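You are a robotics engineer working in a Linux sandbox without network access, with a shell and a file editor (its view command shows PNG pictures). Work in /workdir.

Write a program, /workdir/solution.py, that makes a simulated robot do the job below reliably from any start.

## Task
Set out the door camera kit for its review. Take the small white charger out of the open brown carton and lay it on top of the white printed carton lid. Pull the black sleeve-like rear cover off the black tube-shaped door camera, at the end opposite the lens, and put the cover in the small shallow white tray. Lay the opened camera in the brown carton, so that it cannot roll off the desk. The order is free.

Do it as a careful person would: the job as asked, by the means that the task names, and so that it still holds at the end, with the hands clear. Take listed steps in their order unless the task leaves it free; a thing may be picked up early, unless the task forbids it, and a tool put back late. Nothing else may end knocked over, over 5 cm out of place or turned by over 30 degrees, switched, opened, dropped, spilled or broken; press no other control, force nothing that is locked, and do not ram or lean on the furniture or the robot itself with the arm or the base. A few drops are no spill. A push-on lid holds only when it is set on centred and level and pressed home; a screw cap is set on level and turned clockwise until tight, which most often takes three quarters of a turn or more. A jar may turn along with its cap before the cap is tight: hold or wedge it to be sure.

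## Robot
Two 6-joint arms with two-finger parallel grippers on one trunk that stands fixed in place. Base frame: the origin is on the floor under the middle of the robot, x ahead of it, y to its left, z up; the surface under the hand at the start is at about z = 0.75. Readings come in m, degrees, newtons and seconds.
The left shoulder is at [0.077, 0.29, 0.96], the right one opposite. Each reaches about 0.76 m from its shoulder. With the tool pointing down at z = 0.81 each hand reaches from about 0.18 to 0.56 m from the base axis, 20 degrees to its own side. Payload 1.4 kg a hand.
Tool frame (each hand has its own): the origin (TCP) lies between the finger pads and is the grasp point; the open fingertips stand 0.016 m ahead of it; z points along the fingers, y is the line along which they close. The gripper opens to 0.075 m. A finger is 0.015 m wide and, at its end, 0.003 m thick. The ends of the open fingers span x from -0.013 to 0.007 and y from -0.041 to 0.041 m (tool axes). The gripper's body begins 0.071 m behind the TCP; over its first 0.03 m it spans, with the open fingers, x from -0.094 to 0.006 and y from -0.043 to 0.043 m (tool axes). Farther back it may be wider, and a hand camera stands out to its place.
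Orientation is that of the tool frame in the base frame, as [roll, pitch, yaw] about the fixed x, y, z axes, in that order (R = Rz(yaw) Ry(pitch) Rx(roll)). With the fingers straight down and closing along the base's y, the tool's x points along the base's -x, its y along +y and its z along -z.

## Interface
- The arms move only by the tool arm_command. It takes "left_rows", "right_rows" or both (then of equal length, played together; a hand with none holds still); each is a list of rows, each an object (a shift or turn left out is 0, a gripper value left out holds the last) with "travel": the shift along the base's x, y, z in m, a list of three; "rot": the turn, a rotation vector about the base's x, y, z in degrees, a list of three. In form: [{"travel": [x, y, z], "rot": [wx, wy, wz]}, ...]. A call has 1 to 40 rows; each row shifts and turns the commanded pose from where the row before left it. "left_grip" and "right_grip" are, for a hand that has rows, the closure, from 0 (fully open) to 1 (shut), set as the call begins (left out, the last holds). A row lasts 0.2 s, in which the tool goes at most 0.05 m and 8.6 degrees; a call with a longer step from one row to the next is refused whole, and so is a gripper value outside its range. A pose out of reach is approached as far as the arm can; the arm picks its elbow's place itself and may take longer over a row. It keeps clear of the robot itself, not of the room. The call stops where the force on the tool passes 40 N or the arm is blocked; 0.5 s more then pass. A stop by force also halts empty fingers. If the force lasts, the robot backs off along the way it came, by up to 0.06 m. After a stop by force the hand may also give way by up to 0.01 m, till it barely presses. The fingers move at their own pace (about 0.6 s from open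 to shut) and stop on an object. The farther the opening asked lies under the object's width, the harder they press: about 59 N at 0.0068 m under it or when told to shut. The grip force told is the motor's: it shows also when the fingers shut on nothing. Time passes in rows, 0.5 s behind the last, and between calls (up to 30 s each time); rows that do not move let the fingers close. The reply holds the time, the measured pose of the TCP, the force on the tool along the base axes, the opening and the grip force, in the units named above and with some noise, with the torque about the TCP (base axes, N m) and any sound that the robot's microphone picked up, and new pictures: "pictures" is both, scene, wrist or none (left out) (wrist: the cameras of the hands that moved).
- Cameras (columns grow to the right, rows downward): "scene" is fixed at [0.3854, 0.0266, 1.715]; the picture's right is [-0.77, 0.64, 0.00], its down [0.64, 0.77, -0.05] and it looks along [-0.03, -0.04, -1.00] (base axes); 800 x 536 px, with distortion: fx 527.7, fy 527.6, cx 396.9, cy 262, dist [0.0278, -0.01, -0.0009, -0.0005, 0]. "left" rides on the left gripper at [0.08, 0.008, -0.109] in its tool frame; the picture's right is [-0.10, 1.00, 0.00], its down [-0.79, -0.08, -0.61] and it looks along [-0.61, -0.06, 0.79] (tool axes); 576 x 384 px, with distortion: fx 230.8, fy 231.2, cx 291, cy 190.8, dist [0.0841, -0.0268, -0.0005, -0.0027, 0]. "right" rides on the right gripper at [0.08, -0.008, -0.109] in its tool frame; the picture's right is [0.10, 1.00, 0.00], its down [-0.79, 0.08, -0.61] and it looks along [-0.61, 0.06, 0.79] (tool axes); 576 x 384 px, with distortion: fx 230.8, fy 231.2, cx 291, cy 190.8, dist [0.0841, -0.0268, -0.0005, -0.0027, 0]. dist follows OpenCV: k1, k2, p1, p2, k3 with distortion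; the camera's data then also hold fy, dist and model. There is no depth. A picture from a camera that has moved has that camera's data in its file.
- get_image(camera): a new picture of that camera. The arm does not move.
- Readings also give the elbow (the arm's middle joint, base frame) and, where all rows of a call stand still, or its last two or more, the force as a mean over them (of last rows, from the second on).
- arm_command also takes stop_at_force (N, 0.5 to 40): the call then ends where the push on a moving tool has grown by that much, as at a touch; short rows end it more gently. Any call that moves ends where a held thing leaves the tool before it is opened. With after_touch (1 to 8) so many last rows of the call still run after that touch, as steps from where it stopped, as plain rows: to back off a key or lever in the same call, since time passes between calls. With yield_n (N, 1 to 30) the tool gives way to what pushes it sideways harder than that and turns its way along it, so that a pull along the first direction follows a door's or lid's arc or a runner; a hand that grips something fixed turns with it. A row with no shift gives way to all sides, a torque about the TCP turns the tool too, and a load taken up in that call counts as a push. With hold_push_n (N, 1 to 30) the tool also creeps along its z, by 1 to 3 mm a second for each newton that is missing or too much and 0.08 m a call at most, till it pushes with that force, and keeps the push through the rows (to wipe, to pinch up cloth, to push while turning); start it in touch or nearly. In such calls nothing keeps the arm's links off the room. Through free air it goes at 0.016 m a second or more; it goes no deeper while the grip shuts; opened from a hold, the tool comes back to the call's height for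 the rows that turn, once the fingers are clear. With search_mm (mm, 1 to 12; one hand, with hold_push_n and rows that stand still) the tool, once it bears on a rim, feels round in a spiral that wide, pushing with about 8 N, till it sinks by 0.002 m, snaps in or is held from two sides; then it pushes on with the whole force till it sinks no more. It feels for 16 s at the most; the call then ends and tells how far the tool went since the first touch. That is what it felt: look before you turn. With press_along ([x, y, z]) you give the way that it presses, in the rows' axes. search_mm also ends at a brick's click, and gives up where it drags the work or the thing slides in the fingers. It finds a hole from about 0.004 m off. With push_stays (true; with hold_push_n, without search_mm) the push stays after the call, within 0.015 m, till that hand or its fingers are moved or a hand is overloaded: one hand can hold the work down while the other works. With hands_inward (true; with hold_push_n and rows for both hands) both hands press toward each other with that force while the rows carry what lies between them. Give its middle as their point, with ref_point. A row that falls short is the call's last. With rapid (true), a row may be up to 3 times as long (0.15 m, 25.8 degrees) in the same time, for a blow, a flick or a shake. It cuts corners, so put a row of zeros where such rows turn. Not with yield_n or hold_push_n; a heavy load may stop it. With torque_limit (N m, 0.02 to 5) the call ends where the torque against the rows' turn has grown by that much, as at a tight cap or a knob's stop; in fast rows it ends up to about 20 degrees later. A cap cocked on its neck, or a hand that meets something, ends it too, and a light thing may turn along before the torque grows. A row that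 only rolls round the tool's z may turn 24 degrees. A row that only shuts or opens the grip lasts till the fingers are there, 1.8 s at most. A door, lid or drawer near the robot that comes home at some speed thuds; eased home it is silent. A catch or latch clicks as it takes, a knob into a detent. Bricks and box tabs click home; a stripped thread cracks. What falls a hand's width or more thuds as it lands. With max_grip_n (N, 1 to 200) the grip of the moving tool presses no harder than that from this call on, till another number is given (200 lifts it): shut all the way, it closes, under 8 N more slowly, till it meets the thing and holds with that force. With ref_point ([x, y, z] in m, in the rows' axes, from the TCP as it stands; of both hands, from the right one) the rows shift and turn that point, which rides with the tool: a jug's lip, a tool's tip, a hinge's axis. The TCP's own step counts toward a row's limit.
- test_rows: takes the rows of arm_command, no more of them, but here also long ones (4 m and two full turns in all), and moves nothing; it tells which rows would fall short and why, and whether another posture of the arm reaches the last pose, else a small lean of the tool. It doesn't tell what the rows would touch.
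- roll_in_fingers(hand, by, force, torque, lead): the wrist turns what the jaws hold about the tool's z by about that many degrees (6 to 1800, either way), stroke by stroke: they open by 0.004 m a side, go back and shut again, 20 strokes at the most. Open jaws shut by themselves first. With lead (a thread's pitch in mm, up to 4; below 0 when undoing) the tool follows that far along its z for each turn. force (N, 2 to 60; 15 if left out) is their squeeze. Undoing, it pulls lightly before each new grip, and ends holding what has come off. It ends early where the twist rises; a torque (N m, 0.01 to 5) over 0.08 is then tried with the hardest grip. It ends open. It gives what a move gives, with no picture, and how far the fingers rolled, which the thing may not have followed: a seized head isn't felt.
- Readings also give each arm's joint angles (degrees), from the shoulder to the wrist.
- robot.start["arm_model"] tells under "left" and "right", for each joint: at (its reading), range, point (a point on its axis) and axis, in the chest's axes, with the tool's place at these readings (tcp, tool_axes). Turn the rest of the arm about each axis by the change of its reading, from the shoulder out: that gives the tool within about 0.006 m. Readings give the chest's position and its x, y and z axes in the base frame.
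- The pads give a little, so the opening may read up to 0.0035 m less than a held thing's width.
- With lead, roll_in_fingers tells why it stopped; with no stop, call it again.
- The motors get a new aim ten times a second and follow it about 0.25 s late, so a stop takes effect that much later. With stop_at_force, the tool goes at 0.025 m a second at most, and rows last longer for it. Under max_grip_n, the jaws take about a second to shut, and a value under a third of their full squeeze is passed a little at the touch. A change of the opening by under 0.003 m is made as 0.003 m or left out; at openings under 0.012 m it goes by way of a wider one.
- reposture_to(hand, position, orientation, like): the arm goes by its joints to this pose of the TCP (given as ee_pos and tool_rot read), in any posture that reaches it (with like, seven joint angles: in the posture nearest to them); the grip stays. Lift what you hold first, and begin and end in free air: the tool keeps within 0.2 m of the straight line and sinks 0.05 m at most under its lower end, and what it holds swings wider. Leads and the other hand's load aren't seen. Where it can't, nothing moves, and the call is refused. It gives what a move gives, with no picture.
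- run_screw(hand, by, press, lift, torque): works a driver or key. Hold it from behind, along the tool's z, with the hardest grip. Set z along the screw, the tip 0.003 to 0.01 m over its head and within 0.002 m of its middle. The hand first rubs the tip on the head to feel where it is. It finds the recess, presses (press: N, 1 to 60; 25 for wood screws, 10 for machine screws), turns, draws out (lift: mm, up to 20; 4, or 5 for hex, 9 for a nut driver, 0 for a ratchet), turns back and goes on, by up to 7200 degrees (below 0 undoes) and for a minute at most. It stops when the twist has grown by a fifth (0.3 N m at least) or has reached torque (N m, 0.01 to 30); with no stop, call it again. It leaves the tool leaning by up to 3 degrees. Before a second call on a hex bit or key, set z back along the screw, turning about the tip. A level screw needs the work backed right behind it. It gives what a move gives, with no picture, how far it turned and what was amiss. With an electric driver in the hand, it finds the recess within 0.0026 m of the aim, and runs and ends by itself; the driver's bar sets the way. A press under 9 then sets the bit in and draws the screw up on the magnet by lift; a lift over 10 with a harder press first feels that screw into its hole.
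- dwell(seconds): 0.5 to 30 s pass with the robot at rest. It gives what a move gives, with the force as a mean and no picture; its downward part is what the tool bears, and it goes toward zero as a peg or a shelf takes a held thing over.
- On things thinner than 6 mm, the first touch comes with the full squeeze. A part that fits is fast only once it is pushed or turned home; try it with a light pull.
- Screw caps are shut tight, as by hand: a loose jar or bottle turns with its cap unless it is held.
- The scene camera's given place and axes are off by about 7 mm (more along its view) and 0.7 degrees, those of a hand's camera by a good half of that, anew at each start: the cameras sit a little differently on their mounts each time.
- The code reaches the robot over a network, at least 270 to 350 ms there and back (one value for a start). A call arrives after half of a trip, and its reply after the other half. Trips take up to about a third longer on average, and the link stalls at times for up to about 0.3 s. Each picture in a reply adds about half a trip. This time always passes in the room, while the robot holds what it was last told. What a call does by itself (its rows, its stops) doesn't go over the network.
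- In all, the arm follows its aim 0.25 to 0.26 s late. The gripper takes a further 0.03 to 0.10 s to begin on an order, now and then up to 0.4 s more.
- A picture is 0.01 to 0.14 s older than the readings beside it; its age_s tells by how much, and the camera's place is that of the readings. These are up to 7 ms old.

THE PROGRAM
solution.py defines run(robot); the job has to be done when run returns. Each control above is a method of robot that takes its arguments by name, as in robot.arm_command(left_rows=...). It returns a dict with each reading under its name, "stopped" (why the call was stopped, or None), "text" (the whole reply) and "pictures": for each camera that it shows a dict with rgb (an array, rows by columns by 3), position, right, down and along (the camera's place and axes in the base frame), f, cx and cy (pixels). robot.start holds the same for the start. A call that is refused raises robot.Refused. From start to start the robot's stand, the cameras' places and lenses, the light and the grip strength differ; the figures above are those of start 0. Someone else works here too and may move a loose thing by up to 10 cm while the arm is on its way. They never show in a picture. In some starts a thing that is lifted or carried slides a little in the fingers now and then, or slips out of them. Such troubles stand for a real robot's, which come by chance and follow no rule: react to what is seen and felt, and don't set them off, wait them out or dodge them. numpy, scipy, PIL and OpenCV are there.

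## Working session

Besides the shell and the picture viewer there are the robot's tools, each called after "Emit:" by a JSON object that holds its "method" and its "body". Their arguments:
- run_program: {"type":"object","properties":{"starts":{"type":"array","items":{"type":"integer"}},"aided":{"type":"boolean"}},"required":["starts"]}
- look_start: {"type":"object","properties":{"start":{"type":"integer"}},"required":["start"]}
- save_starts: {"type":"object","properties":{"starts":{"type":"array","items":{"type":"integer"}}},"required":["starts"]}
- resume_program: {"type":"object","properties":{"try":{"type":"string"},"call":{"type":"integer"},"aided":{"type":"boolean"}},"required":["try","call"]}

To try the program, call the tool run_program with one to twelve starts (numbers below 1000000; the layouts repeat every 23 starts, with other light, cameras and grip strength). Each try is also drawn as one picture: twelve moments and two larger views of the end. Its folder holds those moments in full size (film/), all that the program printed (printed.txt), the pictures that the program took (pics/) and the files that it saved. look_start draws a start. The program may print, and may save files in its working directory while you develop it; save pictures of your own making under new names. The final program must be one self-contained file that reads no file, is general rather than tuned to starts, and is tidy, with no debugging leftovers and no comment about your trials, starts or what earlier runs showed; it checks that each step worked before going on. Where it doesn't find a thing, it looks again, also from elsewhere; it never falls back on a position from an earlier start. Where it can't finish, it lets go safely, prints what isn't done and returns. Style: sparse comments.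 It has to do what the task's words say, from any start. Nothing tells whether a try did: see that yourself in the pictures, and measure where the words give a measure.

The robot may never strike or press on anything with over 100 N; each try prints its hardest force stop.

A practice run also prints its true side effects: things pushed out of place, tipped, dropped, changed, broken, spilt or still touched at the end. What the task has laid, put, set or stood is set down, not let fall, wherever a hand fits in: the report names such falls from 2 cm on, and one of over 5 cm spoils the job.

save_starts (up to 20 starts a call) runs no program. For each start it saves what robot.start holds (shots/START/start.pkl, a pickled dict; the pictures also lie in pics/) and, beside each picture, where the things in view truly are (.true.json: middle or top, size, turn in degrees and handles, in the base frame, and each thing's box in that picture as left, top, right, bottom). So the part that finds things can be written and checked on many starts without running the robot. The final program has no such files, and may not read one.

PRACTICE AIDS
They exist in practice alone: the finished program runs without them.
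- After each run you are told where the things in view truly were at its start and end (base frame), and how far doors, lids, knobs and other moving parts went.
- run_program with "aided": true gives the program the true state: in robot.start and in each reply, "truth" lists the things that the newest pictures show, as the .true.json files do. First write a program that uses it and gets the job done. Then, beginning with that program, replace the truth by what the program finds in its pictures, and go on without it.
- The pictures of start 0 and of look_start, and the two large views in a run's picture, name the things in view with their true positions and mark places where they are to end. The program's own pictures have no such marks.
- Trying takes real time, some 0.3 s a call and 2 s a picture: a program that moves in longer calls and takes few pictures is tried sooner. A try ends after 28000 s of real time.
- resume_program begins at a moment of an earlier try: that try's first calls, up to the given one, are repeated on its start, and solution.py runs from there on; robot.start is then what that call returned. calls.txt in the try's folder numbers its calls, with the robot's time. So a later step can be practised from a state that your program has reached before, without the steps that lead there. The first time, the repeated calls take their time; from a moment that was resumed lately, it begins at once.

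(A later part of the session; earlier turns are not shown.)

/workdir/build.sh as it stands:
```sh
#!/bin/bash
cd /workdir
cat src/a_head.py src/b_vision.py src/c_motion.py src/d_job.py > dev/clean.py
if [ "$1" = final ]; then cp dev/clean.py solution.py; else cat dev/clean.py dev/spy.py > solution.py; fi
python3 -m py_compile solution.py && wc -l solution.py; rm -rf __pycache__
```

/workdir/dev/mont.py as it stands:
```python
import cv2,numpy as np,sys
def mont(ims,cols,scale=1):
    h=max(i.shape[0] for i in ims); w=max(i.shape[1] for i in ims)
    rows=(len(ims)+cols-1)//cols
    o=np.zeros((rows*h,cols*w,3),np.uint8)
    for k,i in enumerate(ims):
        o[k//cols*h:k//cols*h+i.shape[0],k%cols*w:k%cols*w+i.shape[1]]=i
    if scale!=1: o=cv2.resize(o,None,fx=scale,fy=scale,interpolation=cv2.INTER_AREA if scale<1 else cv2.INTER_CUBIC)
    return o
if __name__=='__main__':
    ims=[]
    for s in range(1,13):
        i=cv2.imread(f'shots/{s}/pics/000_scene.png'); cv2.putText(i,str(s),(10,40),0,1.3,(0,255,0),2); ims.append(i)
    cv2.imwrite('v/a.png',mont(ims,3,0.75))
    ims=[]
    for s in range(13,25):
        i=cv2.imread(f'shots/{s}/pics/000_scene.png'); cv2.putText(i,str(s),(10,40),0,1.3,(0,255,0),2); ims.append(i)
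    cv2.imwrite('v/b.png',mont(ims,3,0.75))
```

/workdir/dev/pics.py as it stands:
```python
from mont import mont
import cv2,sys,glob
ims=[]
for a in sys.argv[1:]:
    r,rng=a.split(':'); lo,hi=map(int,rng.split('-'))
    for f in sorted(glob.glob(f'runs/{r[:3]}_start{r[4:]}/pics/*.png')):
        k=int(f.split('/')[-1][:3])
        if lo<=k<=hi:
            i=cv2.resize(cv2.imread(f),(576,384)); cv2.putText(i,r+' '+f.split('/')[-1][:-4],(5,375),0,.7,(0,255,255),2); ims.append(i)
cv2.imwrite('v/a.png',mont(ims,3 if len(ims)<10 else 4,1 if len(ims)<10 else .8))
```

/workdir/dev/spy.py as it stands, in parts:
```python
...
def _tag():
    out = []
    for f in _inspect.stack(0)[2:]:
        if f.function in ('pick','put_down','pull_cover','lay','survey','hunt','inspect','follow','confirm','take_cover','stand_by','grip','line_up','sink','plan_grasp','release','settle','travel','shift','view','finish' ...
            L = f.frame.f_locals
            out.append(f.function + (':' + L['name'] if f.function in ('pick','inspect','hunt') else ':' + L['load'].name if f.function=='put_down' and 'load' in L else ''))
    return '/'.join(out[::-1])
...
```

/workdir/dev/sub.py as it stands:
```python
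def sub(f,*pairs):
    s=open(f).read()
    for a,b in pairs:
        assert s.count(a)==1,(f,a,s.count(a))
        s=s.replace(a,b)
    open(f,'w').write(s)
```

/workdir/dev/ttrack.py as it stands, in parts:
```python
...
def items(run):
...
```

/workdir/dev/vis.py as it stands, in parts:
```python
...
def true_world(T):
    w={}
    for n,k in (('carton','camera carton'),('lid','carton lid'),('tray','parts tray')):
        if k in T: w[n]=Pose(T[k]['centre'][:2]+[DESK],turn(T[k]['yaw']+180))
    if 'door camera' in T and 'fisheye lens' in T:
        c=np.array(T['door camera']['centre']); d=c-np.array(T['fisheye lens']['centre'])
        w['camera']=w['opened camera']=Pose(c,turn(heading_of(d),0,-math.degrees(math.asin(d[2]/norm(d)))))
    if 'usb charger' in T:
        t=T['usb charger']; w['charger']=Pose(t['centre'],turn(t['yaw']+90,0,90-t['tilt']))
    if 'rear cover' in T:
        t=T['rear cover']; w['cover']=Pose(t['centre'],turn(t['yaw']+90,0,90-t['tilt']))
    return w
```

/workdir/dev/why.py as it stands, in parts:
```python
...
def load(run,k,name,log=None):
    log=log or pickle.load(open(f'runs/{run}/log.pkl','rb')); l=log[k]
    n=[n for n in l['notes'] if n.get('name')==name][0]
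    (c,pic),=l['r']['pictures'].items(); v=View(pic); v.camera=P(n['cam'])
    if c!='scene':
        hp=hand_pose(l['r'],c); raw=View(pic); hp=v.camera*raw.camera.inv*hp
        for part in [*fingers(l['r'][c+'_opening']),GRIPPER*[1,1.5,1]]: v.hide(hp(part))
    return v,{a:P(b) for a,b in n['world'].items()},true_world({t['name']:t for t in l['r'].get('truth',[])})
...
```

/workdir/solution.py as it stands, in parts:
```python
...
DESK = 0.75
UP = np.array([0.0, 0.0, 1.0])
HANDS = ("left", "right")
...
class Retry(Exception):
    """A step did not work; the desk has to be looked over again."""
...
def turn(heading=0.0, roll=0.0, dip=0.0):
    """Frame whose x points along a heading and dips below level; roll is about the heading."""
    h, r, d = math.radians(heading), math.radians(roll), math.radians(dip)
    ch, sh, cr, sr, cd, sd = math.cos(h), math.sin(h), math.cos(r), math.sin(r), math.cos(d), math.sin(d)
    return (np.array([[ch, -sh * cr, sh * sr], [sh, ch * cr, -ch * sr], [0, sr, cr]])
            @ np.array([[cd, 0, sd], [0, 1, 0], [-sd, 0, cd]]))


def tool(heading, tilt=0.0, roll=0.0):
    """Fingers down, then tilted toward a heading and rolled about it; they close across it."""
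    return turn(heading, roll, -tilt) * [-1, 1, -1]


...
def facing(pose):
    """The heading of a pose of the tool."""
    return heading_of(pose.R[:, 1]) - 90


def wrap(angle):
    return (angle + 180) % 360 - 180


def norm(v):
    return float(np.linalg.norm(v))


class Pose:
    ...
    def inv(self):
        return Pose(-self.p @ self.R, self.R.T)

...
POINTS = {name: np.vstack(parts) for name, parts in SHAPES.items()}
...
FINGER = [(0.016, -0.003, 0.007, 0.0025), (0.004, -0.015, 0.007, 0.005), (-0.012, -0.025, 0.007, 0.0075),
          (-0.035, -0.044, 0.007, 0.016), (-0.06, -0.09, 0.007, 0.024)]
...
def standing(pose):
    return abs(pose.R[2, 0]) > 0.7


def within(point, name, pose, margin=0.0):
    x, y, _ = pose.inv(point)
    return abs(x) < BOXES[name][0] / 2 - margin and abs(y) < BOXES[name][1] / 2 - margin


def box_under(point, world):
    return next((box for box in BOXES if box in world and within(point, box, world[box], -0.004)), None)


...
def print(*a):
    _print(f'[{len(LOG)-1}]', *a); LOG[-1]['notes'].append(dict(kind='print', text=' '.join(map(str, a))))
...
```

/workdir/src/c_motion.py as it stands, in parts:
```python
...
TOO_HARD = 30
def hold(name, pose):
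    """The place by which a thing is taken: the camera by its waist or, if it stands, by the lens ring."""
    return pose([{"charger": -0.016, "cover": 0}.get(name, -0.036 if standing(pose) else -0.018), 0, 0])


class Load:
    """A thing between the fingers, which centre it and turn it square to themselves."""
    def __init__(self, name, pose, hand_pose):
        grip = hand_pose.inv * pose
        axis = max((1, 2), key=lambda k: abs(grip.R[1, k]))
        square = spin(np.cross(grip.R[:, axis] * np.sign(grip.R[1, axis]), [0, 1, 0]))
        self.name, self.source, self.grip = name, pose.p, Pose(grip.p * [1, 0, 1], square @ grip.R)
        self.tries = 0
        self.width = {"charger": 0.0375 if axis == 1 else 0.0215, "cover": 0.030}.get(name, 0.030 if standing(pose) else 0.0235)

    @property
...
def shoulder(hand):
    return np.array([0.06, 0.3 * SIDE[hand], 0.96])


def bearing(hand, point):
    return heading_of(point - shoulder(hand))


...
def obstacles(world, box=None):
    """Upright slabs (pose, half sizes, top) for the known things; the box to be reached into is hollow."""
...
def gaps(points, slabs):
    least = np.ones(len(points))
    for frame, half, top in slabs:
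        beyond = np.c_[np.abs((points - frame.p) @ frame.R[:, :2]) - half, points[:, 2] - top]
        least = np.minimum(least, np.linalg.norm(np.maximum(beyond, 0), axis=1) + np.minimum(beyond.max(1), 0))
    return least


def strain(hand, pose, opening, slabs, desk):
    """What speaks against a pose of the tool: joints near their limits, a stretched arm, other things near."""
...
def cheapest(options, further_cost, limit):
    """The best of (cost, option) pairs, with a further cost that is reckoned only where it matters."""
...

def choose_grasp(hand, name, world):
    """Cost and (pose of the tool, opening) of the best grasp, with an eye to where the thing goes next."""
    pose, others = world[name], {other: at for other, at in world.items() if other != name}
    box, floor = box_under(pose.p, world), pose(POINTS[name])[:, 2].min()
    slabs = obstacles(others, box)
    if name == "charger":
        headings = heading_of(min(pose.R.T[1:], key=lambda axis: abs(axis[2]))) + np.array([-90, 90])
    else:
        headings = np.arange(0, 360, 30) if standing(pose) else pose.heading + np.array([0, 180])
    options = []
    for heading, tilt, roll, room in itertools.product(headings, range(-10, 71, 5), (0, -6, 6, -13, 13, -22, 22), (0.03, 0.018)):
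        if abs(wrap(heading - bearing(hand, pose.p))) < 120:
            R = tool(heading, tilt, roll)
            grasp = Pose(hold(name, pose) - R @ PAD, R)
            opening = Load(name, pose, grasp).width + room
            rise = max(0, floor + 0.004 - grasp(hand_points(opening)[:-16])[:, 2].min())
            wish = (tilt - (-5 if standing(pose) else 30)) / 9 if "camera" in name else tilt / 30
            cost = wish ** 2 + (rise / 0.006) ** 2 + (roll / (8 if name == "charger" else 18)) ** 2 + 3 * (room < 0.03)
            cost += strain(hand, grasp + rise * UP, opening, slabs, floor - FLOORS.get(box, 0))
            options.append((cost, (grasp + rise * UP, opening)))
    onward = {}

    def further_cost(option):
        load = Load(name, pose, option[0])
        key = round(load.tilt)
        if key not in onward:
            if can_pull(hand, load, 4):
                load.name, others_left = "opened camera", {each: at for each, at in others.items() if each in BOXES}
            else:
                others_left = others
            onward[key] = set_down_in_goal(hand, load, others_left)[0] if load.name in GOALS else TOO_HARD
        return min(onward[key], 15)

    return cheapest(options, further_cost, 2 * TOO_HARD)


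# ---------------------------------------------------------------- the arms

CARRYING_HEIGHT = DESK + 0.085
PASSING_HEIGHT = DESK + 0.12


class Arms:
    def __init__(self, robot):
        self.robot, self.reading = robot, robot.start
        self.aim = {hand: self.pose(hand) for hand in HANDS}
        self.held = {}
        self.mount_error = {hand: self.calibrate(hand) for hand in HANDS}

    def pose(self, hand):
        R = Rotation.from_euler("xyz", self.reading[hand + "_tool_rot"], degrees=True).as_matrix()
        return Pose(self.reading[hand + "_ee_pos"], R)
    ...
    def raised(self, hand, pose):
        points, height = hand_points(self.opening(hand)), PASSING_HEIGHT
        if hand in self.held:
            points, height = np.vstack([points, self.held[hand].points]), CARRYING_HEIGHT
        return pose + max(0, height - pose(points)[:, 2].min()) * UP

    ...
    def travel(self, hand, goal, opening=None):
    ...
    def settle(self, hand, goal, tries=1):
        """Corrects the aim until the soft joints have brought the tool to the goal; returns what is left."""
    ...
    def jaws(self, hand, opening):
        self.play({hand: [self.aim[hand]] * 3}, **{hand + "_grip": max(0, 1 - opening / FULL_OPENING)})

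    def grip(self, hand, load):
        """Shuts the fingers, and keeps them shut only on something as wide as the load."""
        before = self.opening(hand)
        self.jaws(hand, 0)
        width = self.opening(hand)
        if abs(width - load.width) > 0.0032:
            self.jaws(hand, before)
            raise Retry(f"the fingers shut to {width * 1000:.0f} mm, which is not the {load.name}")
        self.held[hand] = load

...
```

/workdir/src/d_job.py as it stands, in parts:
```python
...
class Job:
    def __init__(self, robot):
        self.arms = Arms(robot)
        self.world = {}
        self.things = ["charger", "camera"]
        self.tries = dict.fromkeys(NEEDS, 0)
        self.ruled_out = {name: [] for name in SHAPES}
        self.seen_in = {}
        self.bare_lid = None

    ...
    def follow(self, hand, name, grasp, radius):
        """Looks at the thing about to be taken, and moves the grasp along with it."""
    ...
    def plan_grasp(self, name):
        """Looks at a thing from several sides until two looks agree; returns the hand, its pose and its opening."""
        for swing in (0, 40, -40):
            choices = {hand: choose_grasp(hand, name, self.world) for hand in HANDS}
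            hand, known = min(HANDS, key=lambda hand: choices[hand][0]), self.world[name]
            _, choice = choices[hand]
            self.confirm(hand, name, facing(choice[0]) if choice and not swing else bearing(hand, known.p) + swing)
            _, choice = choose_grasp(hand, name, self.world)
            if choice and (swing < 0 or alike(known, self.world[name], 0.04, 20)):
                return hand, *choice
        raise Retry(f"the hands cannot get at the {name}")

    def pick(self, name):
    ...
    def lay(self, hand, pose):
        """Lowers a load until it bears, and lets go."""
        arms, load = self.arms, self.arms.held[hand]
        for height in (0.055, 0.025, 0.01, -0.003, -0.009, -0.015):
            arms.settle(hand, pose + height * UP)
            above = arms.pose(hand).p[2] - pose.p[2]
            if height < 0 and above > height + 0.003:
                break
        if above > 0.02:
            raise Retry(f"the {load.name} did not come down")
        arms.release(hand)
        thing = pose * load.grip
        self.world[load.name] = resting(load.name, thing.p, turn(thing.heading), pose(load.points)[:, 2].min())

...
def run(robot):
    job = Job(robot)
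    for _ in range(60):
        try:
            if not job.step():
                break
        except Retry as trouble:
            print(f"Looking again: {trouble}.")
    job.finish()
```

View /workdir/v/a.png

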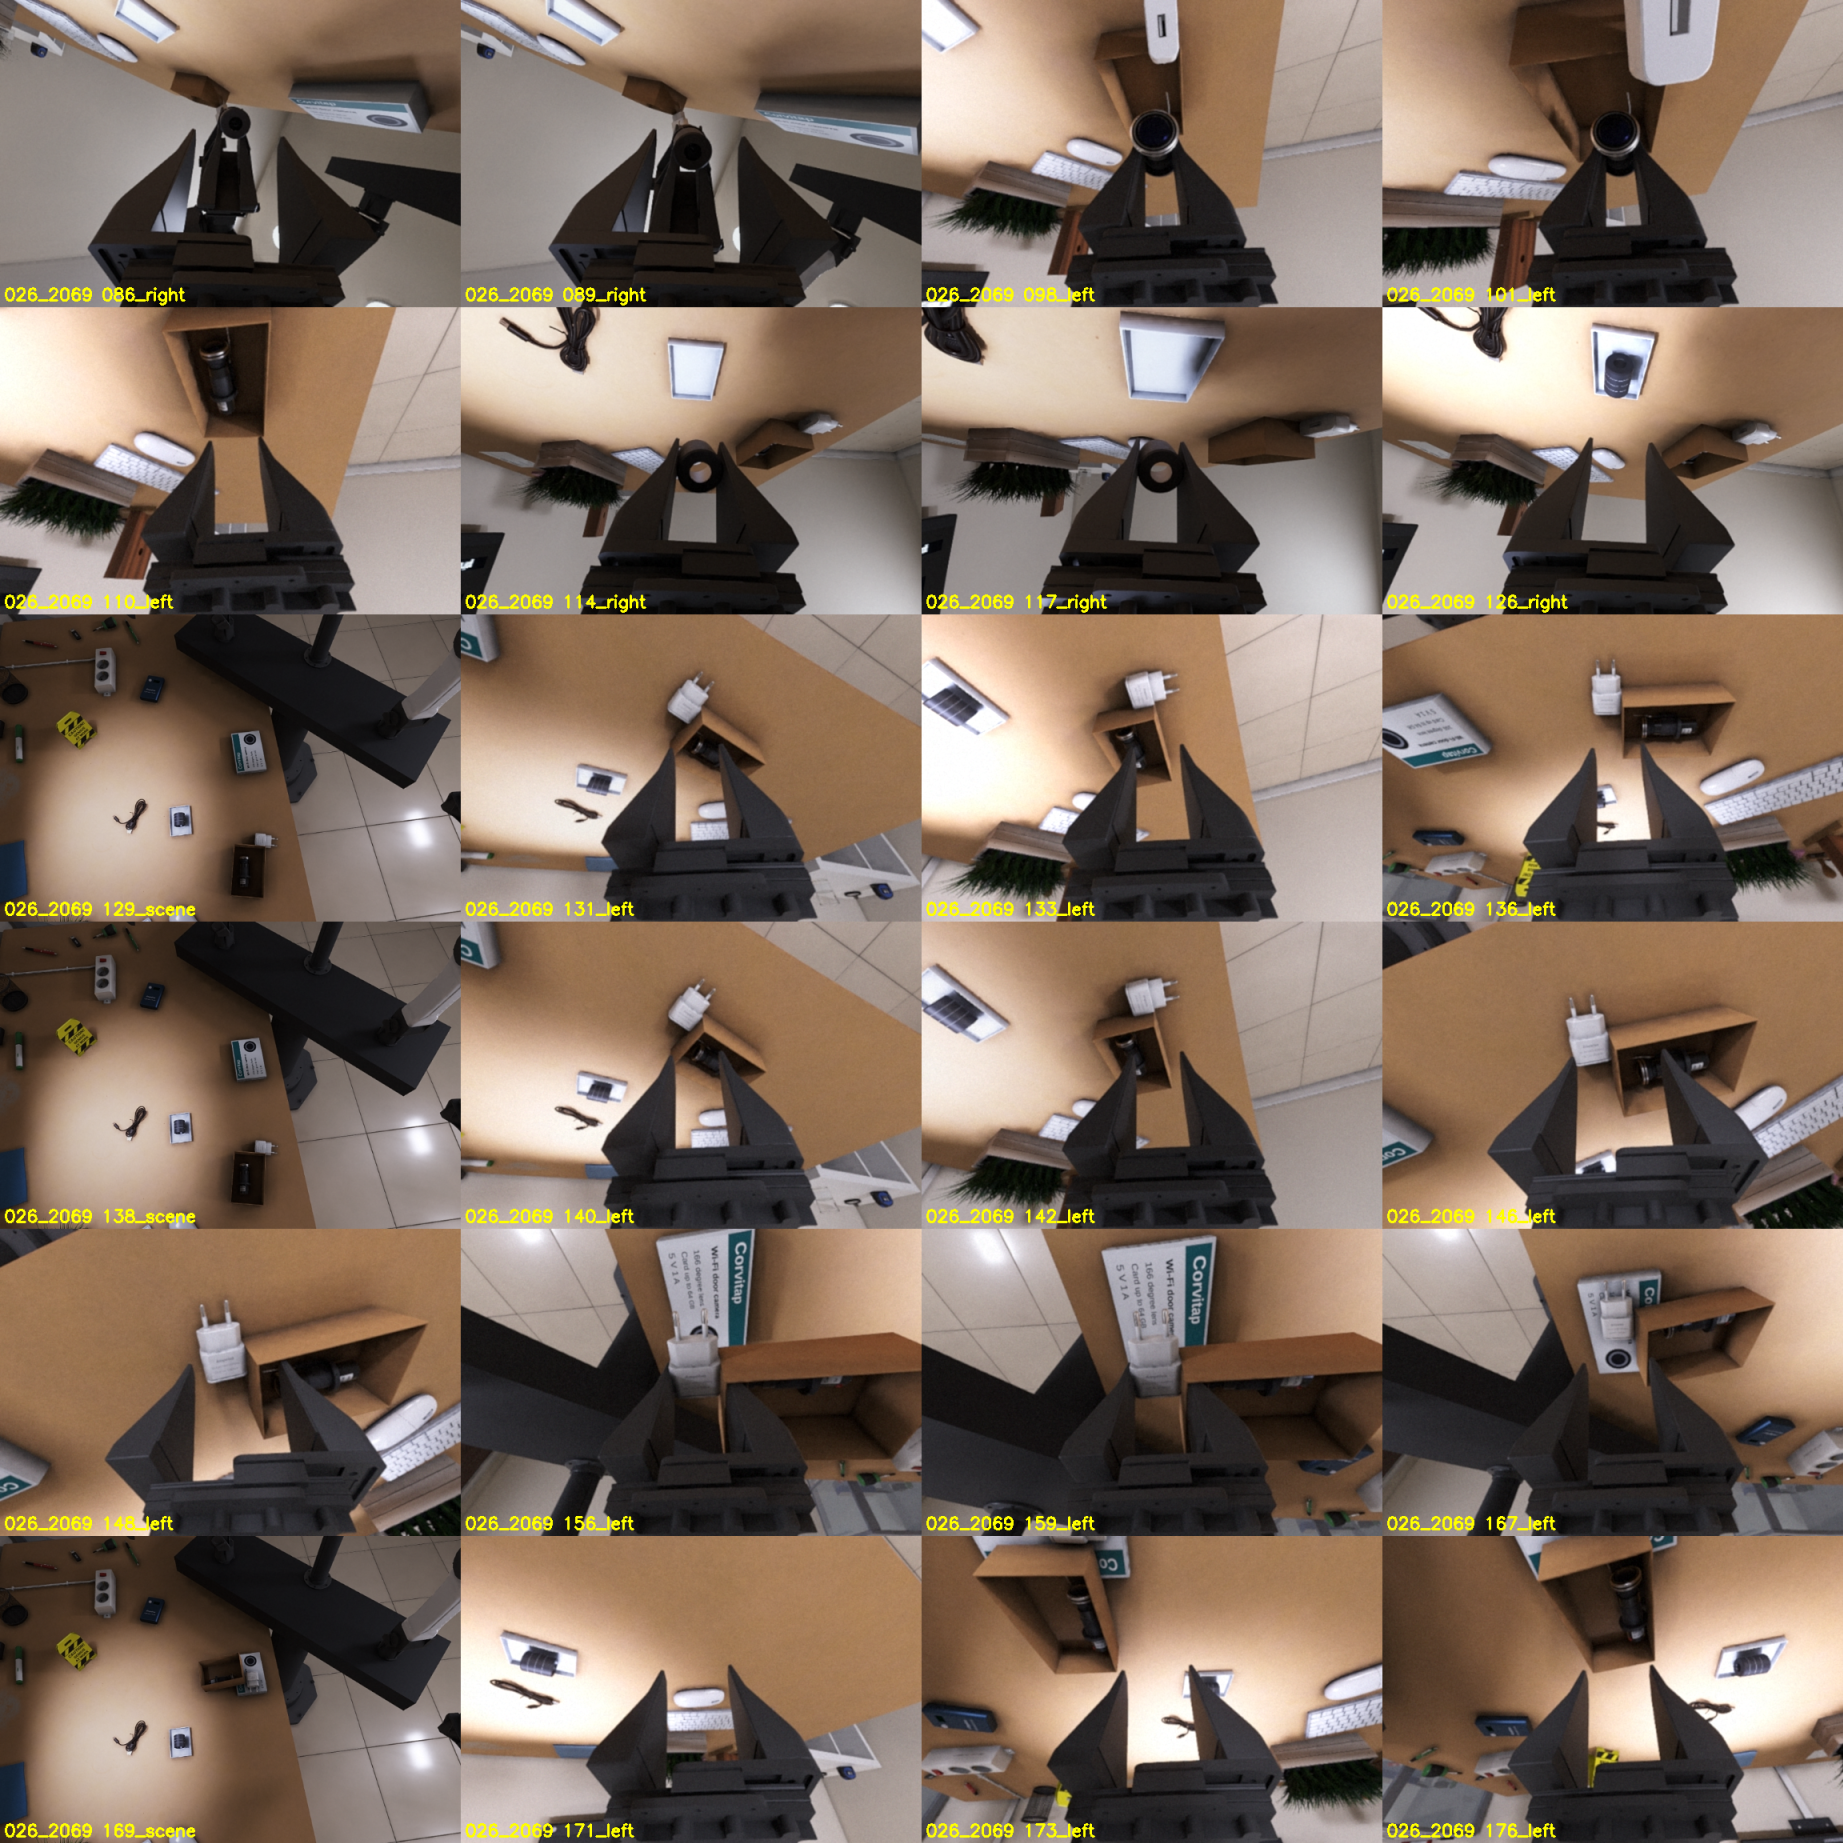

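```bash
cd /workdir && cat > dev/slips.py <<'E'
from vis import *
import pickle,sys,glob
NM={'charger':'usb charger','camera':'door camera','opened camera':'door camera','cover':'rear cover'}
for run in sorted(glob.glob('runs/*')):
    try: log=pickle.load(open(run+'/log.pkl','rb'))
    except Exception: continue
    src=open(run+'/solution.py').read()
    if 'CHANCE' in src: continue
    T={}
    for k,l in enumerate(log):
        T.update({t['name']:t for t in l['r'].get('truth',[])})
        st=l['r'].get('stopped') or ''
        if 'left the tool' in str(st):
            T2=dict(T)
            for m in log[k+1:k+3]: T2.update({t['name']:t for t in m['r'].get('truth',[])})
            txt=[n['text'] for n in l.get('notes',[]) if n['kind']=='print']
            nm=next((n for n in ('opened camera','charger','camera','cover') if any(n in t for t in txt)),None)
            w=true_world(T2)
            t=T2.get(NM.get(nm))
            print(run[5:],k,l['tag'][-38:],l['r'].get('heard','')[:32],nm, t and (np.round(w['carton'].inv(np.array(t['centre']))*1000).astype(int),t['tilt']))
E
python3 dev/slips.py; cat inj.sh; cat dev/inject.py 2>/dev/null | head -40; ls dev
```

```text
#!/bin/bash
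# inj.sh SEED CHANCE DROPS
cd /workdir; ./build.sh >/dev/null
echo -e "\nSEED=$1; CHANCE=$2; DROPS=$3" >> solution.py; cat dev/inject.py >> solution.py; python3 -m py_compile solution.py; rm -rf __pycache__; wc -l solution.py


# ======== dev fault injection
class Faulty:
    def __init__(s, robot):
        s.r = robot; s.start = robot.start; s.Refused = robot.Refused
        s.rng = np.random.default_rng(int(abs(robot.start['left_ee_pos'][0]) * 1e4 + abs(robot.start['right_ee_pos'][2]) * 1e7) + SEED)
        s.left = dict(DROPS)
    def __getattr__(s, k): return getattr(s.r, k)
    def arm_command(s, **kw):
        held = JOB[0].arms.held
        for h in HANDS:
            rows = kw.get(h + '_rows', [])
            if h in held and len(rows) >= 6 and s.left.get(held[h].name, 0) and len(kw) == 1 and 'shift' not in _tag() and s.rng.random() < CHANCE:
                s.left[held[h].name] -= 1
                k = int(s.rng.integers(3, len(rows) - 1))
                r = s.r.arm_command(**{h + '_rows': rows[:k]})
                if r['stopped']: return r
                s.r.arm_command(**{h + '_rows': rows[k:k + 3], h + '_grip': 1 - (r[h + '_opening'] + 0.0035) / 0.075})
                r = s.r.arm_command(**{h + '_rows': [{}] * 3, h + '_grip': 1})
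                return {**r, 'stopped': f'injected at row {k}'}
        return s.r.arm_command(**kw)
_run2 = run
def run(robot): _run2(Faulty(robot))
aided1.py
c_motion_old.py
clean.py
crop.py
data.py
e1.py
e2.py
elbow.py
ends.py
f.py
fing.py
first.py
geo.py
gr.py
inject.py
kin0.py
lib0.py
lv.py
m.py
mont.py
mover.py
movers.py
pics.py
pl.py
plan.py
reachmap.py
rep.py
replay.py
resume.py
scores.py
show.py
show2.py
slide.py
slips.py
solution_aided.py
spy.py
stack.py
sub.py
t.py
t39.py
t42.py
tab.py
tcarton.py
tcarton2.py
tcarton3.py
tcarton4.py
tcover.py
thand.py
tmargin.py
tr.py
trace.py
tscene.py
tscene2.py
tsurvey.py
ttone.py
ttone2.py
ttrack.py
ttube.py
upright.py
vis.py
when.py
why.py
zoom.py
zv.pyTraceback (most recent call last):
  File "/workdir/dev/slips.py", line 11, in <module>
    T.update({t['name']:t for t in l['r'].get('truth',[])})
                                   ~^^^^^
TypeError: tuple indices must be integers or slices, not str
```

```bash
cd /workdir && sed -i "s/    if 'CHANCE' in src: continue/    if 'CHANCE' in src or not isinstance(log,list) or not isinstance(log[0],dict): continue/" dev/slips.py && python3 dev/slips.py 2>&1 | tail -30; grep -l "slipped" runs/*/printed.txt | tr '\n' ' '
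```

```text
006_start19 63   None None
007_start1 50 pull_cover/travel  camera (array([-150,  -18,   17]), 87)
009_start2345 38 pull_cover/take_cover/travel  camera (array([-256,  -24,   17]), 87)
009_start999331 37 pull_cover/take_cover/travel  camera (array([-201,  -17,   17]), 87)
013_start15 40 pull_cover/take_cover/travel  camera (array([-150,  -17,   17]), 87)
013_start15 53 pull_cover/take_cover/travel  camera (array([-169,  -21,   17]), 87)
013_start15 66 pull_cover/take_cover/travel  camera (array([-216,  -18,   42]), 180)
015_start15 12 pull_cover/take_cover/travel  camera (array([-197,   85,   17]), 87)
015_start15 25 pull_cover/take_cover/travel  camera (array([-209,   86,   17]), 87)
015_start15 38 pull_cover/take_cover/travel  camera (array([-243,  100,   17]), 87)
015_start15 87 pull_cover/take_cover/travel  camera (array([-246,  105,   17]), 87)
020_start36 63 /line_up/confirm/inspect:carton/travel  opened camera (array([-190,   98,   17]), 87)
020_start36 100 /line_up/confirm/inspect:carton/travel  opened camera (array([-218,  -67,   17]), 87)
020_start36 136 /line_up/confirm/inspect:carton/travel  opened camera (array([-218,  -57,   17]), 87)
020_start36 174 /line_up/confirm/inspect:carton/travel  opened camera (array([-199,  -63,   17]), 87)
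020_start36 282 /line_up/confirm/inspect:carton/travel  opened camera (array([-197,  -70,   17]), 87)
022_start42 47 pull_cover/take_cover/travel  camera (array([-157,   39,   17]), 87)
022_start42 60 pull_cover/take_cover/travel  camera (array([-164,   86,   17]), 87)
022_start42 99 er/line_up/confirm/inspect:tray/travel  cover (array([-105, -240,   18]), 0)
023_start47 43 pull_cover/take_cover/travel  camera (array([-151,  -96,   17]), 87)
025_start62 39 pull_cover/take_cover/travel  camera (array([-150,  -92,   17]), 87)
runs/006_start19/printed.txt runs/007_start1/printed.txt runs/009_start2345/printed.txt runs/009_start999331/printed.txt runs/013_start15/printed.txt runs/015_start15/printed.txt runs/018_start28/printed.txt runs/018_start29/printed.txt runs/018_start30/printed.txt runs/018_start31/printed.txt runs/020_start36/printed.txt runs/022_start42/printed.txt runs/023_start47/printed.txt runs/025_start62/printed.txt runs/026_start2069/printed.txt 
```

```bash
cd /workdir && python3 - <<'E'
import pickle,glob,collections,numpy as np
W=collections.defaultdict(list)
for run in sorted(glob.glob('runs/01[89]_*')+glob.glob('runs/02*')):
    try: log=pickle.load(open(run+'/log.pkl','rb'))
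    except Exception: continue
    for l in log:
        if l['tag'].endswith('/grip'):
            for h in ('left','right'):
                if l['kw'].get(h+'_grip')==1: W[l['tag'].split('/')[0]].append(round(l['r'][h+'_opening']*1000,1))
for k,v in W.items(): print(k,sorted(collections.Counter(v).items()))
E
sed -n 95,135p runs/026_start2069/calls.txt | tr '\n' ';'; cat dev/resume.py
```

```text
pick:charger [(0.0, 1), (20.6, 1), (37.2, 2), (37.4, 17), (37.5, 11), (37.6, 5), (37.7, 3), (37.8, 7)]
pick:camera [(21.7, 3), (21.8, 11), (21.9, 7), (22.0, 9), (22.1, 2), (22.3, 1), (23.2, 1), (23.6, 1), (23.7, 2), (23.8, 3), (23.9, 5), (24.1, 2), (24.2, 1), (24.3, 1), (24.4, 1), (24.6, 1), (26.2, 1)]
pull_cover [(29.5, 2), (29.6, 1), (29.7, 1), (29.8, 4), (29.9, 4), (30.0, 6), (30.1, 3), (30.2, 4), (30.4, 11), (30.5, 4), (30.6, 4), (30.7, 3)]
pick:cover [(29.6, 1), (29.8, 2), (30.1, 1), (30.2, 1), (30.4, 1)]
pick:opened camera [(21.8, 7), (22.1, 1), (23.9, 1), (24.1, 2), (24.6, 1), (25.0, 1), (25.2, 2), (25.4, 1), (25.5, 1), (25.8, 1), (26.0, 1), (26.2, 1), (26.3, 1), (26.6, 1)]
95 240.9 s arm_command;96 241.9 s arm_command;97 243.5 s arm_command;98 247.7 s arm_command;99 248.7 s arm_command;100 254.9 s arm_command;101 255.2 s get_image;102 261.6 s arm_command;103 262.7 s arm_command;104 266.3 s arm_command;105 267.3 s arm_command;106 272.0 s arm_command;107 273.0 s arm_command;108 278.5 s arm_command;109 278.8 s get_image;110 285.3 s arm_command;111 286.3 s arm_command;112 290.3 s arm_command;113 291.3 s arm_command;114 297.4 s arm_command;115 298.6 s arm_command;116 299.6 s arm_command;117 301.6 s arm_command;118 302.6 s arm_command;119 304.1 s arm_command;120 305.5 s arm_command;121 306.5 s arm_command;122 307.5 s arm_command;123 313.8 s arm_command;124 319.2 s arm_command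;125 320.2 s arm_command;126 323.4 s arm_command;127 324.4 s arm_command;128 325.4 s arm_command;129 327.6 s arm_command;130 329.2 s arm_command;131 330.6 s arm_command;132 331.9 s arm_command;133 333.5 s arm_command;134 337.2 s arm_command;135 338.2 s arm_command;

# ======== dev resume
_run3 = run
def run(robot):
    class R:
        Refused = robot.Refused
        def __getattr__(s, k): return getattr(robot, k)
    r = R(); r.start = robot.arm_command(left_rows=[{}], right_rows=[{}], pictures='both')
    init = Job.__init__
    def i2(self, rb): init(self, rb); self.things = list(THINGS); self.tries['charger'] = 99
    Job.__init__ = i2
    sv = Job.survey
    Job.survey = lambda self, names: sv(self, [n for n in names if n != 'charger'])
    _run3(r)
```

```bash
cd /workdir && python3 dev/pics.py 026_12079:33-64; ls runs/026_start12079/pics | grep png | tr '\n' ' '; cat dev/replay.py | head -40
```

```text
000_left.png 000_right.png 000_scene.png 002_scene.png 005_left.png 009_left.png 011_left.png 019_left.png 023_left.png 033_left.png 036_scene.png 039_left.png 043_left.png 045_left.png 056_scene.png 059_left.png 063_left.png 065_left.png 077_right.png 079_right.png 088_left.png 092_left.png 101_left.png 105_right.png 108_right.png 118_right.png 120_scene.png from vis import *
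import pickle,sys,glob,multiprocessing as mp
def P(t): return None if t is None else Pose(*t)
name,box=sys.argv[1],sys.argv[2]; cases=[]
for run in sorted(sum([glob.glob('runs/'+g) for g in sys.argv[3:]],[])):
    try: log=pickle.load(open(run+'/log.pkl','rb'))
    except Exception: continue
    for k,l in enumerate(log):
        ns=[n for n in l['notes'] if n['kind']=='fit' and n['name']==name and 'world' in n and n['pose'] is not None]
        if ns:
            n=ns[-1]
            if str(box_under(n['pose'][0],{a:P(b) for a,b in n['world'].items()}))==box and n['score']>.6:
                cases.append((run[5:]+':'+str(k),list(l['r']['pictures'].items())[0],n))
cases=cases[::max(1,len(cases)//70)]
def one(c):
    tag,(cam,pic),n=c; v=View(pic); v.camera=P(n['cam']); w={a:P(b) for a,b in n['world'].items()}; rec=[]
    def f(*a): r=best_fit(*a); rec.append(r); return r
    G['best_fit']=f; search(v,name,w,n['pose'][0],NEARBY)
    return cam=='scene',n['score'],rec[0][0],norm(rec[0][1].p-n['pose'][0])*1000
with mp.Pool(2) as p: r=np.array(p.map(one,cases))
for s in (1,0):
    q=r[r[:,0]==s]
    if len(q): print('scene' if s else 'hand',len(q),'old',np.sort(q[:,1])[:5].round(2),'new',np.sort(q[:,2])[:5].round(2),'med',np.median(q[:,1:],0).round(2),'maxd',q[:,3].max().round())
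print(' '.join(f'{c[0]}({x[1]:.2f}>{x[2]:.2f},{x[3]:.0f}mm)' for c,x in zip(cases,r) if x[2]<x[1]-.05 or x[3]>12))
```

View /workdir/v/a.png

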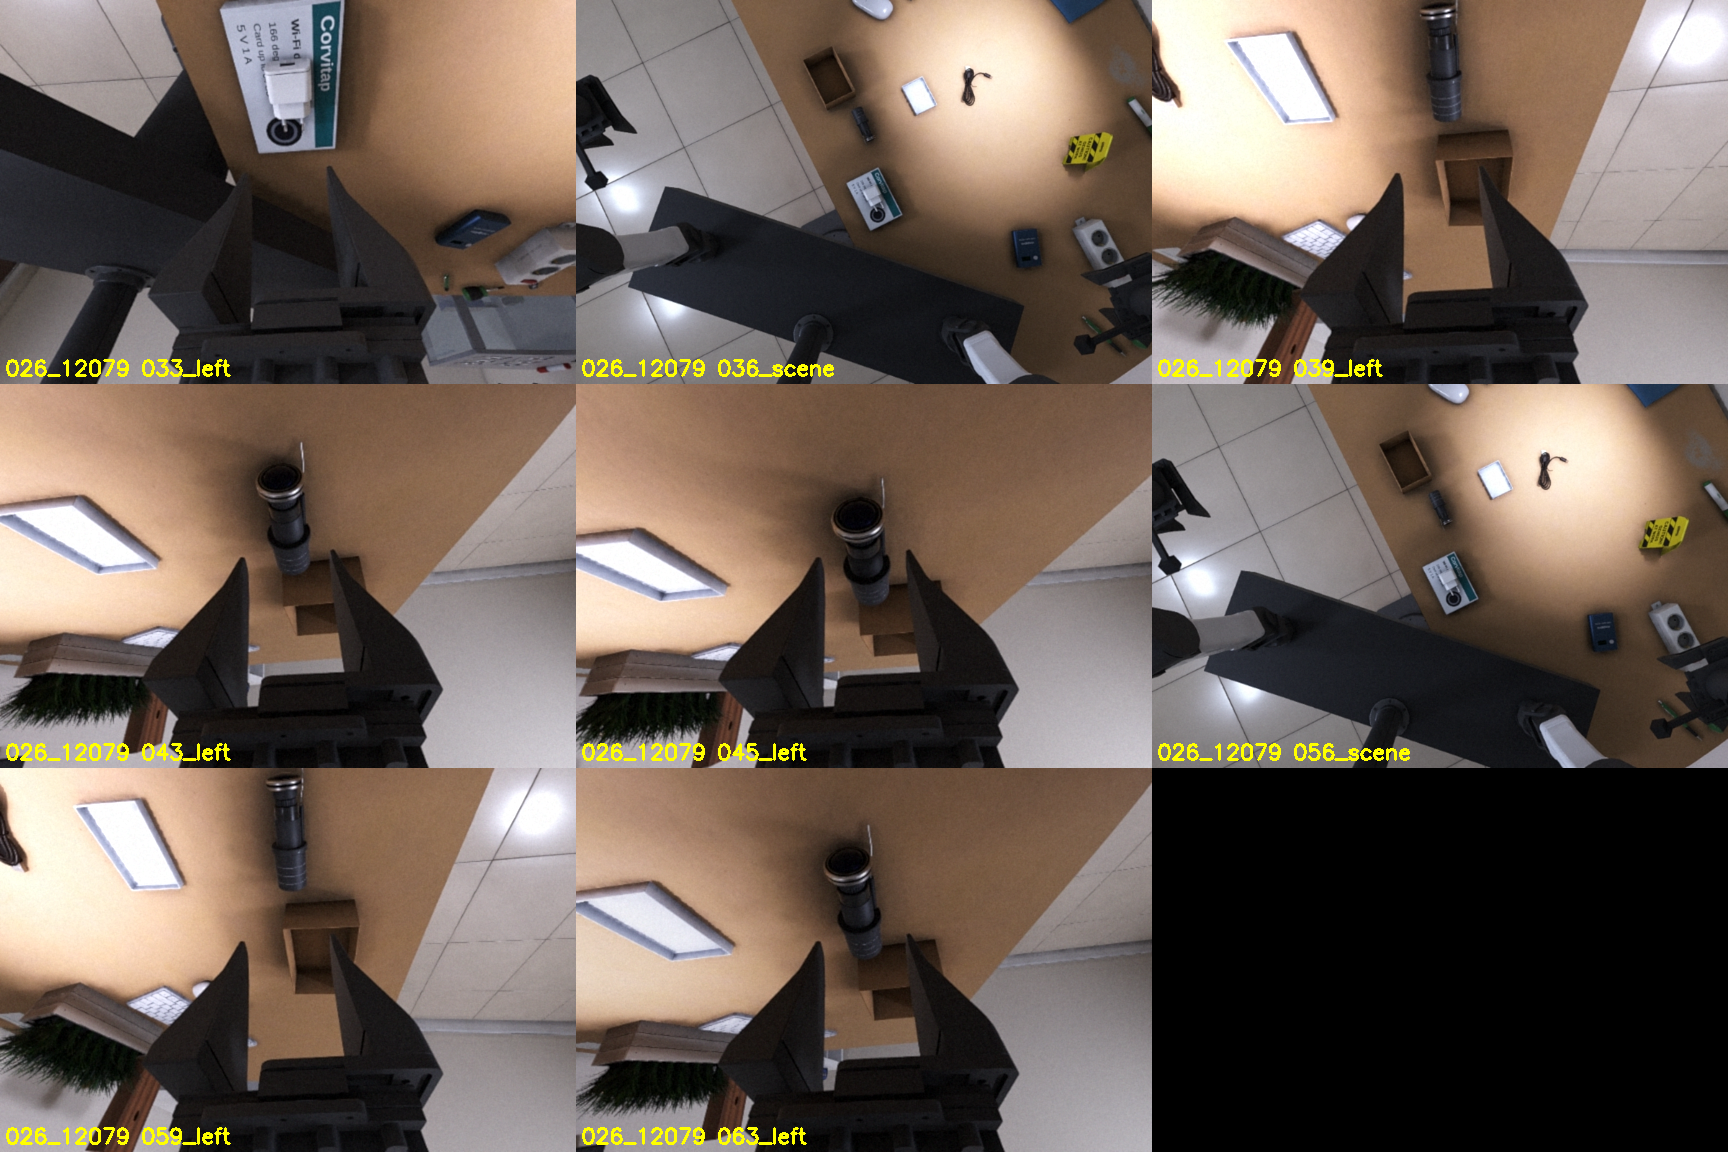

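```bash
cd /workdir && cp -r src dev/src_026 && python3 - <<'E'
import sys; sys.path.insert(0,'dev')
from sub import sub
sub('src/c_motion.py',
("""        self.width = {"charger": 0.0375 if axis == 1 else 0.0215, "cover": 0.030}.get(name, 0.030 if standing(pose) else 0.0235)
""","""        self.width = {"charger": 0.0375 if axis == 1 else 0.0215, "cover": 0.0302}.get(name, 0.030 if standing(pose) else 0.0235)
"""),
("""def choose_grasp(hand, name, world):
""","""def walled_off(points, box, world):
    \"\"\"Whether any of the points lies at or beyond the carton's wall, seen from a box or from the desk.\"\"\"
    inside = box == "carton"
    return "carton" in world and any(within(p, "carton", world["carton"], 0.004 if inside else -0.003) != inside for p in points)


def choose_grasp(hand, name, world):
"""),
("""            opening = Load(name, pose, grasp).width + room
""","""            opening = Load(name, pose, grasp).width + room
            if walled_off(grasp([[0, side * opening / 2, FINGER[0][0]] for side in (-1, 1)]), box, world):
                continue
"""),
("""    return cheapest(options, further_cost, 2 * TOO_HARD)

""","""    return cheapest(options, further_cost, 2 * TOO_HARD)


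def choose_drag(hand, name, world):
    \"\"\"Pose in which shut fingers press on a thing, or None, and the shift that draws it into the clear.\"\"\"
    points, box = world[name](POINTS[name]), box_under(world[name].p, world)
    slabs = obstacles({other: at for other, at in world.items() if other != name}, box)
    spot = np.r_[hold(name, world[name])[:2], points[:, 2].max() - 0.013]
    shift = max((0.03 * turn(h)[:, 0] for h in range(0, 360, 15)),
                key=lambda s: min(gaps(points + s, slabs).min(), 0.04) - 0.1 * norm(spot + s - shoulder(hand)))
    options = []
    for swing, tilt, roll in itertools.product(range(-90, 91, 15), range(0, 61, 10), (0, -12, 12)):
        R = tool(bearing(hand, spot) + swing, tilt, roll)
        pose = Pose(spot - 0.2 * shift - R @ [0.002, 0, FINGER[0][0]], R)
        options.append(((tilt / 20) ** 2 + (roll / 12) ** 2 + strain(hand, pose, 0, slabs, DESK - 0.01), pose))
    return cheapest(options, lambda pose: strain(hand, pose + shift, 0, slabs, DESK - 0.01), TOO_HARD)[1], shift

"""),
("""CARRYING_HEIGHT = DESK + 0.085
PASSING_HEIGHT = DESK + 0.12
""","""CARRYING_HEIGHT = DESK + 0.085
CLEAR_OF_CARTON = DESK + 0.115
PASSING_HEIGHT = DESK + 0.12
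"""),
("""    def __init__(self, robot):
        self.robot, self.reading = robot, robot.start
""","""    def __init__(self, robot, world):
        self.robot, self.reading, self.world = robot, robot.start, world
"""),
("""            points, height = np.vstack([points, self.held[hand].points]), CARRYING_HEIGHT
""","""            over_carton = "carton" in self.world and within(pose.p, "carton", self.world["carton"], -0.045)
            points, height = np.vstack([points, self.held[hand].points]), CLEAR_OF_CARTON if over_carton else CARRYING_HEIGHT
"""),
("""        if abs(width - load.width) > 0.0032:
""","""        if not -0.0032 < width - load.width < (0.0032 if "camera" in load.name else 0.001):
"""),
)
sub('src/d_job.py',
("""        self.arms = Arms(robot)
        self.world = {}
""","""        self.world = {}
        self.arms = Arms(robot, self.world)
"""),
("""            hand, known = min(HANDS, key=lambda hand: choices[hand][0]), self.world[name]
""","""            known = self.world[name]
            hand = min(HANDS, key=lambda hand: (choices[hand][0], norm(known.p - shoulder(hand))))
"""),
("""        raise Retry(f"the hands cannot get at the {name}")
""","""        self.draw_clear(hand, name)
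        raise Retry(f"the fingers had no room round the {name}")

    def draw_clear(self, hand, name):
        \"\"\"Drags a thing away from what hems it in, with the fingertips on top of it.\"\"\"
        arms, (touch, shift) = self.arms, choose_drag(hand, name, self.world)
        if touch:
            arms.travel(hand, touch + 0.06 * UP, 0.06)
            arms.settle(hand, touch + 0.06 * UP)
            touch = self.follow(hand, name, touch, 0.035)
            arms.jaws(hand, 0)
            arms.settle(hand, touch + 0.06 * UP)
            if arms.settle(hand, touch + 0.022 * UP, tries=2) < 0.008:
                arms.shift(hand, -0.022 * UP, 0.006)
                arms.shift(hand, shift, 0.004)
"""),
("""        if above > 0.02:
""","""        if above > 0.018 + 0.002 * min(load.tries, 7):
"""),
)
E
./build.sh
cat > dev/dropper.py <<'E'


# ======== dev: drop a thing in or near the carton again and again
_pd = Job.put_down
STATE = dict(left=DROPS, rng=None)
def _put(self, hand, box):
    load = self.arms.held[hand]
    if STATE['rng'] is None: STATE['rng'] = np.random.default_rng(int(abs(self.arms.robot.start['right_ee_pos'][2]) * 1e7) + SEED)
    rng = STATE['rng']
    if load.name == WHAT and STATE['left'] and 'carton' in self.world:
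        STATE['left'] -= 1
        c = self.world['carton']; side = np.sign(c.inv(self.world['lid'].p)[0]); inward = np.sign(c.inv(self.world['tray'].p)[1])
        spot = c([side * rng.uniform(*XR), inward * rng.uniform(*YR), 0])
        a = self.arms
        R = a.aim[hand].R
        R = turn(wrap(bearing(hand, spot) + rng.uniform(-80, 20) - facing(a.aim[hand]))) @ R
        goal = Pose([spot[0], spot[1], DESK], R); goal = goal - (goal * load.grip).p * [1, 1, 0] + spot * [1, 1, 0]
        goal = a.raised(hand, goal)
        a.travel(hand, goal - LOWER * UP); a.held.pop(hand); a.jaws(hand, 0.07)
        self.tries[WHAT] = 0
        raise Retry('DROPPED')
    _pd(self, hand, box)
Job.put_down = _put
_i3 = Job.__init__
def _i4(self, robot):
    _i3(self, robot)
    for n in SKIP: self.tries[n] = 99
Job.__init__ = _i4
_run4 = run
E
cat > dev/drep.py <<'E'
from vis import *
import pickle,sys,glob
NM={'charger':'usb charger','camera':'door camera','opened camera':'door camera','cover':'rear cover'}
for run in sorted(glob.glob('runs/'+sys.argv[1])):
    log=pickle.load(open(run+'/log.pkl','rb')); T={}; c0=None; print(run[5:],len(log)); pend=False
    for k,l in enumerate(log):
        T.update({t['name']:t for t in l['r'].get('truth',[])})
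        if 'camera carton' not in T: continue
        w=true_world(T); c0=c0 or w['carton']; t=T.get(NM[sys.argv[2]])
        cs=f"carton{np.round((w['carton'].p-c0.p)[:2]*1000).astype(int)}h{wrap(2*(w['carton'].heading-c0.heading))/2:.0f}t{T['camera carton']['tilt']}"
        if l['call']=='get_image' and t: print(f"  {k} at",np.round(w['carton'].inv(np.array(t['centre']))*1000).astype(int),f"h{wrap(t['yaw']+90-w['carton'].heading):.0f} t{t['tilt']}",cs,end=' ')
        if 'draw_clear' in l['tag'] and l['tag'].endswith('shift'): print('drag',end=' ')
        for n in l['notes']:
            if n['kind']=='print': print('!'+n['text'].replace('Looking again: ','')[:60])
    print()
E
sed -i "s/'plan_grasp',/'plan_grasp','draw_clear',/" dev/spy.py
cat > drop.sh <<'E'
#!/bin/bash
cd /workdir; ./build.sh >/dev/null
echo -e "\n$1" >> solution.py; cat dev/dropper.py >> solution.py; python3 -m py_compile solution.py; rm -rf __pycache__; wc -l solution.py
E
chmod +x drop.sh; ./drop.sh "SEED=1; DROPS=6; WHAT='charger'; SKIP=['camera']; XR=(-0.01,0.11); YR=(-0.025,0.03); LOWER=0.0"
```

```text
1313 solution.py
1344 solution.py
```

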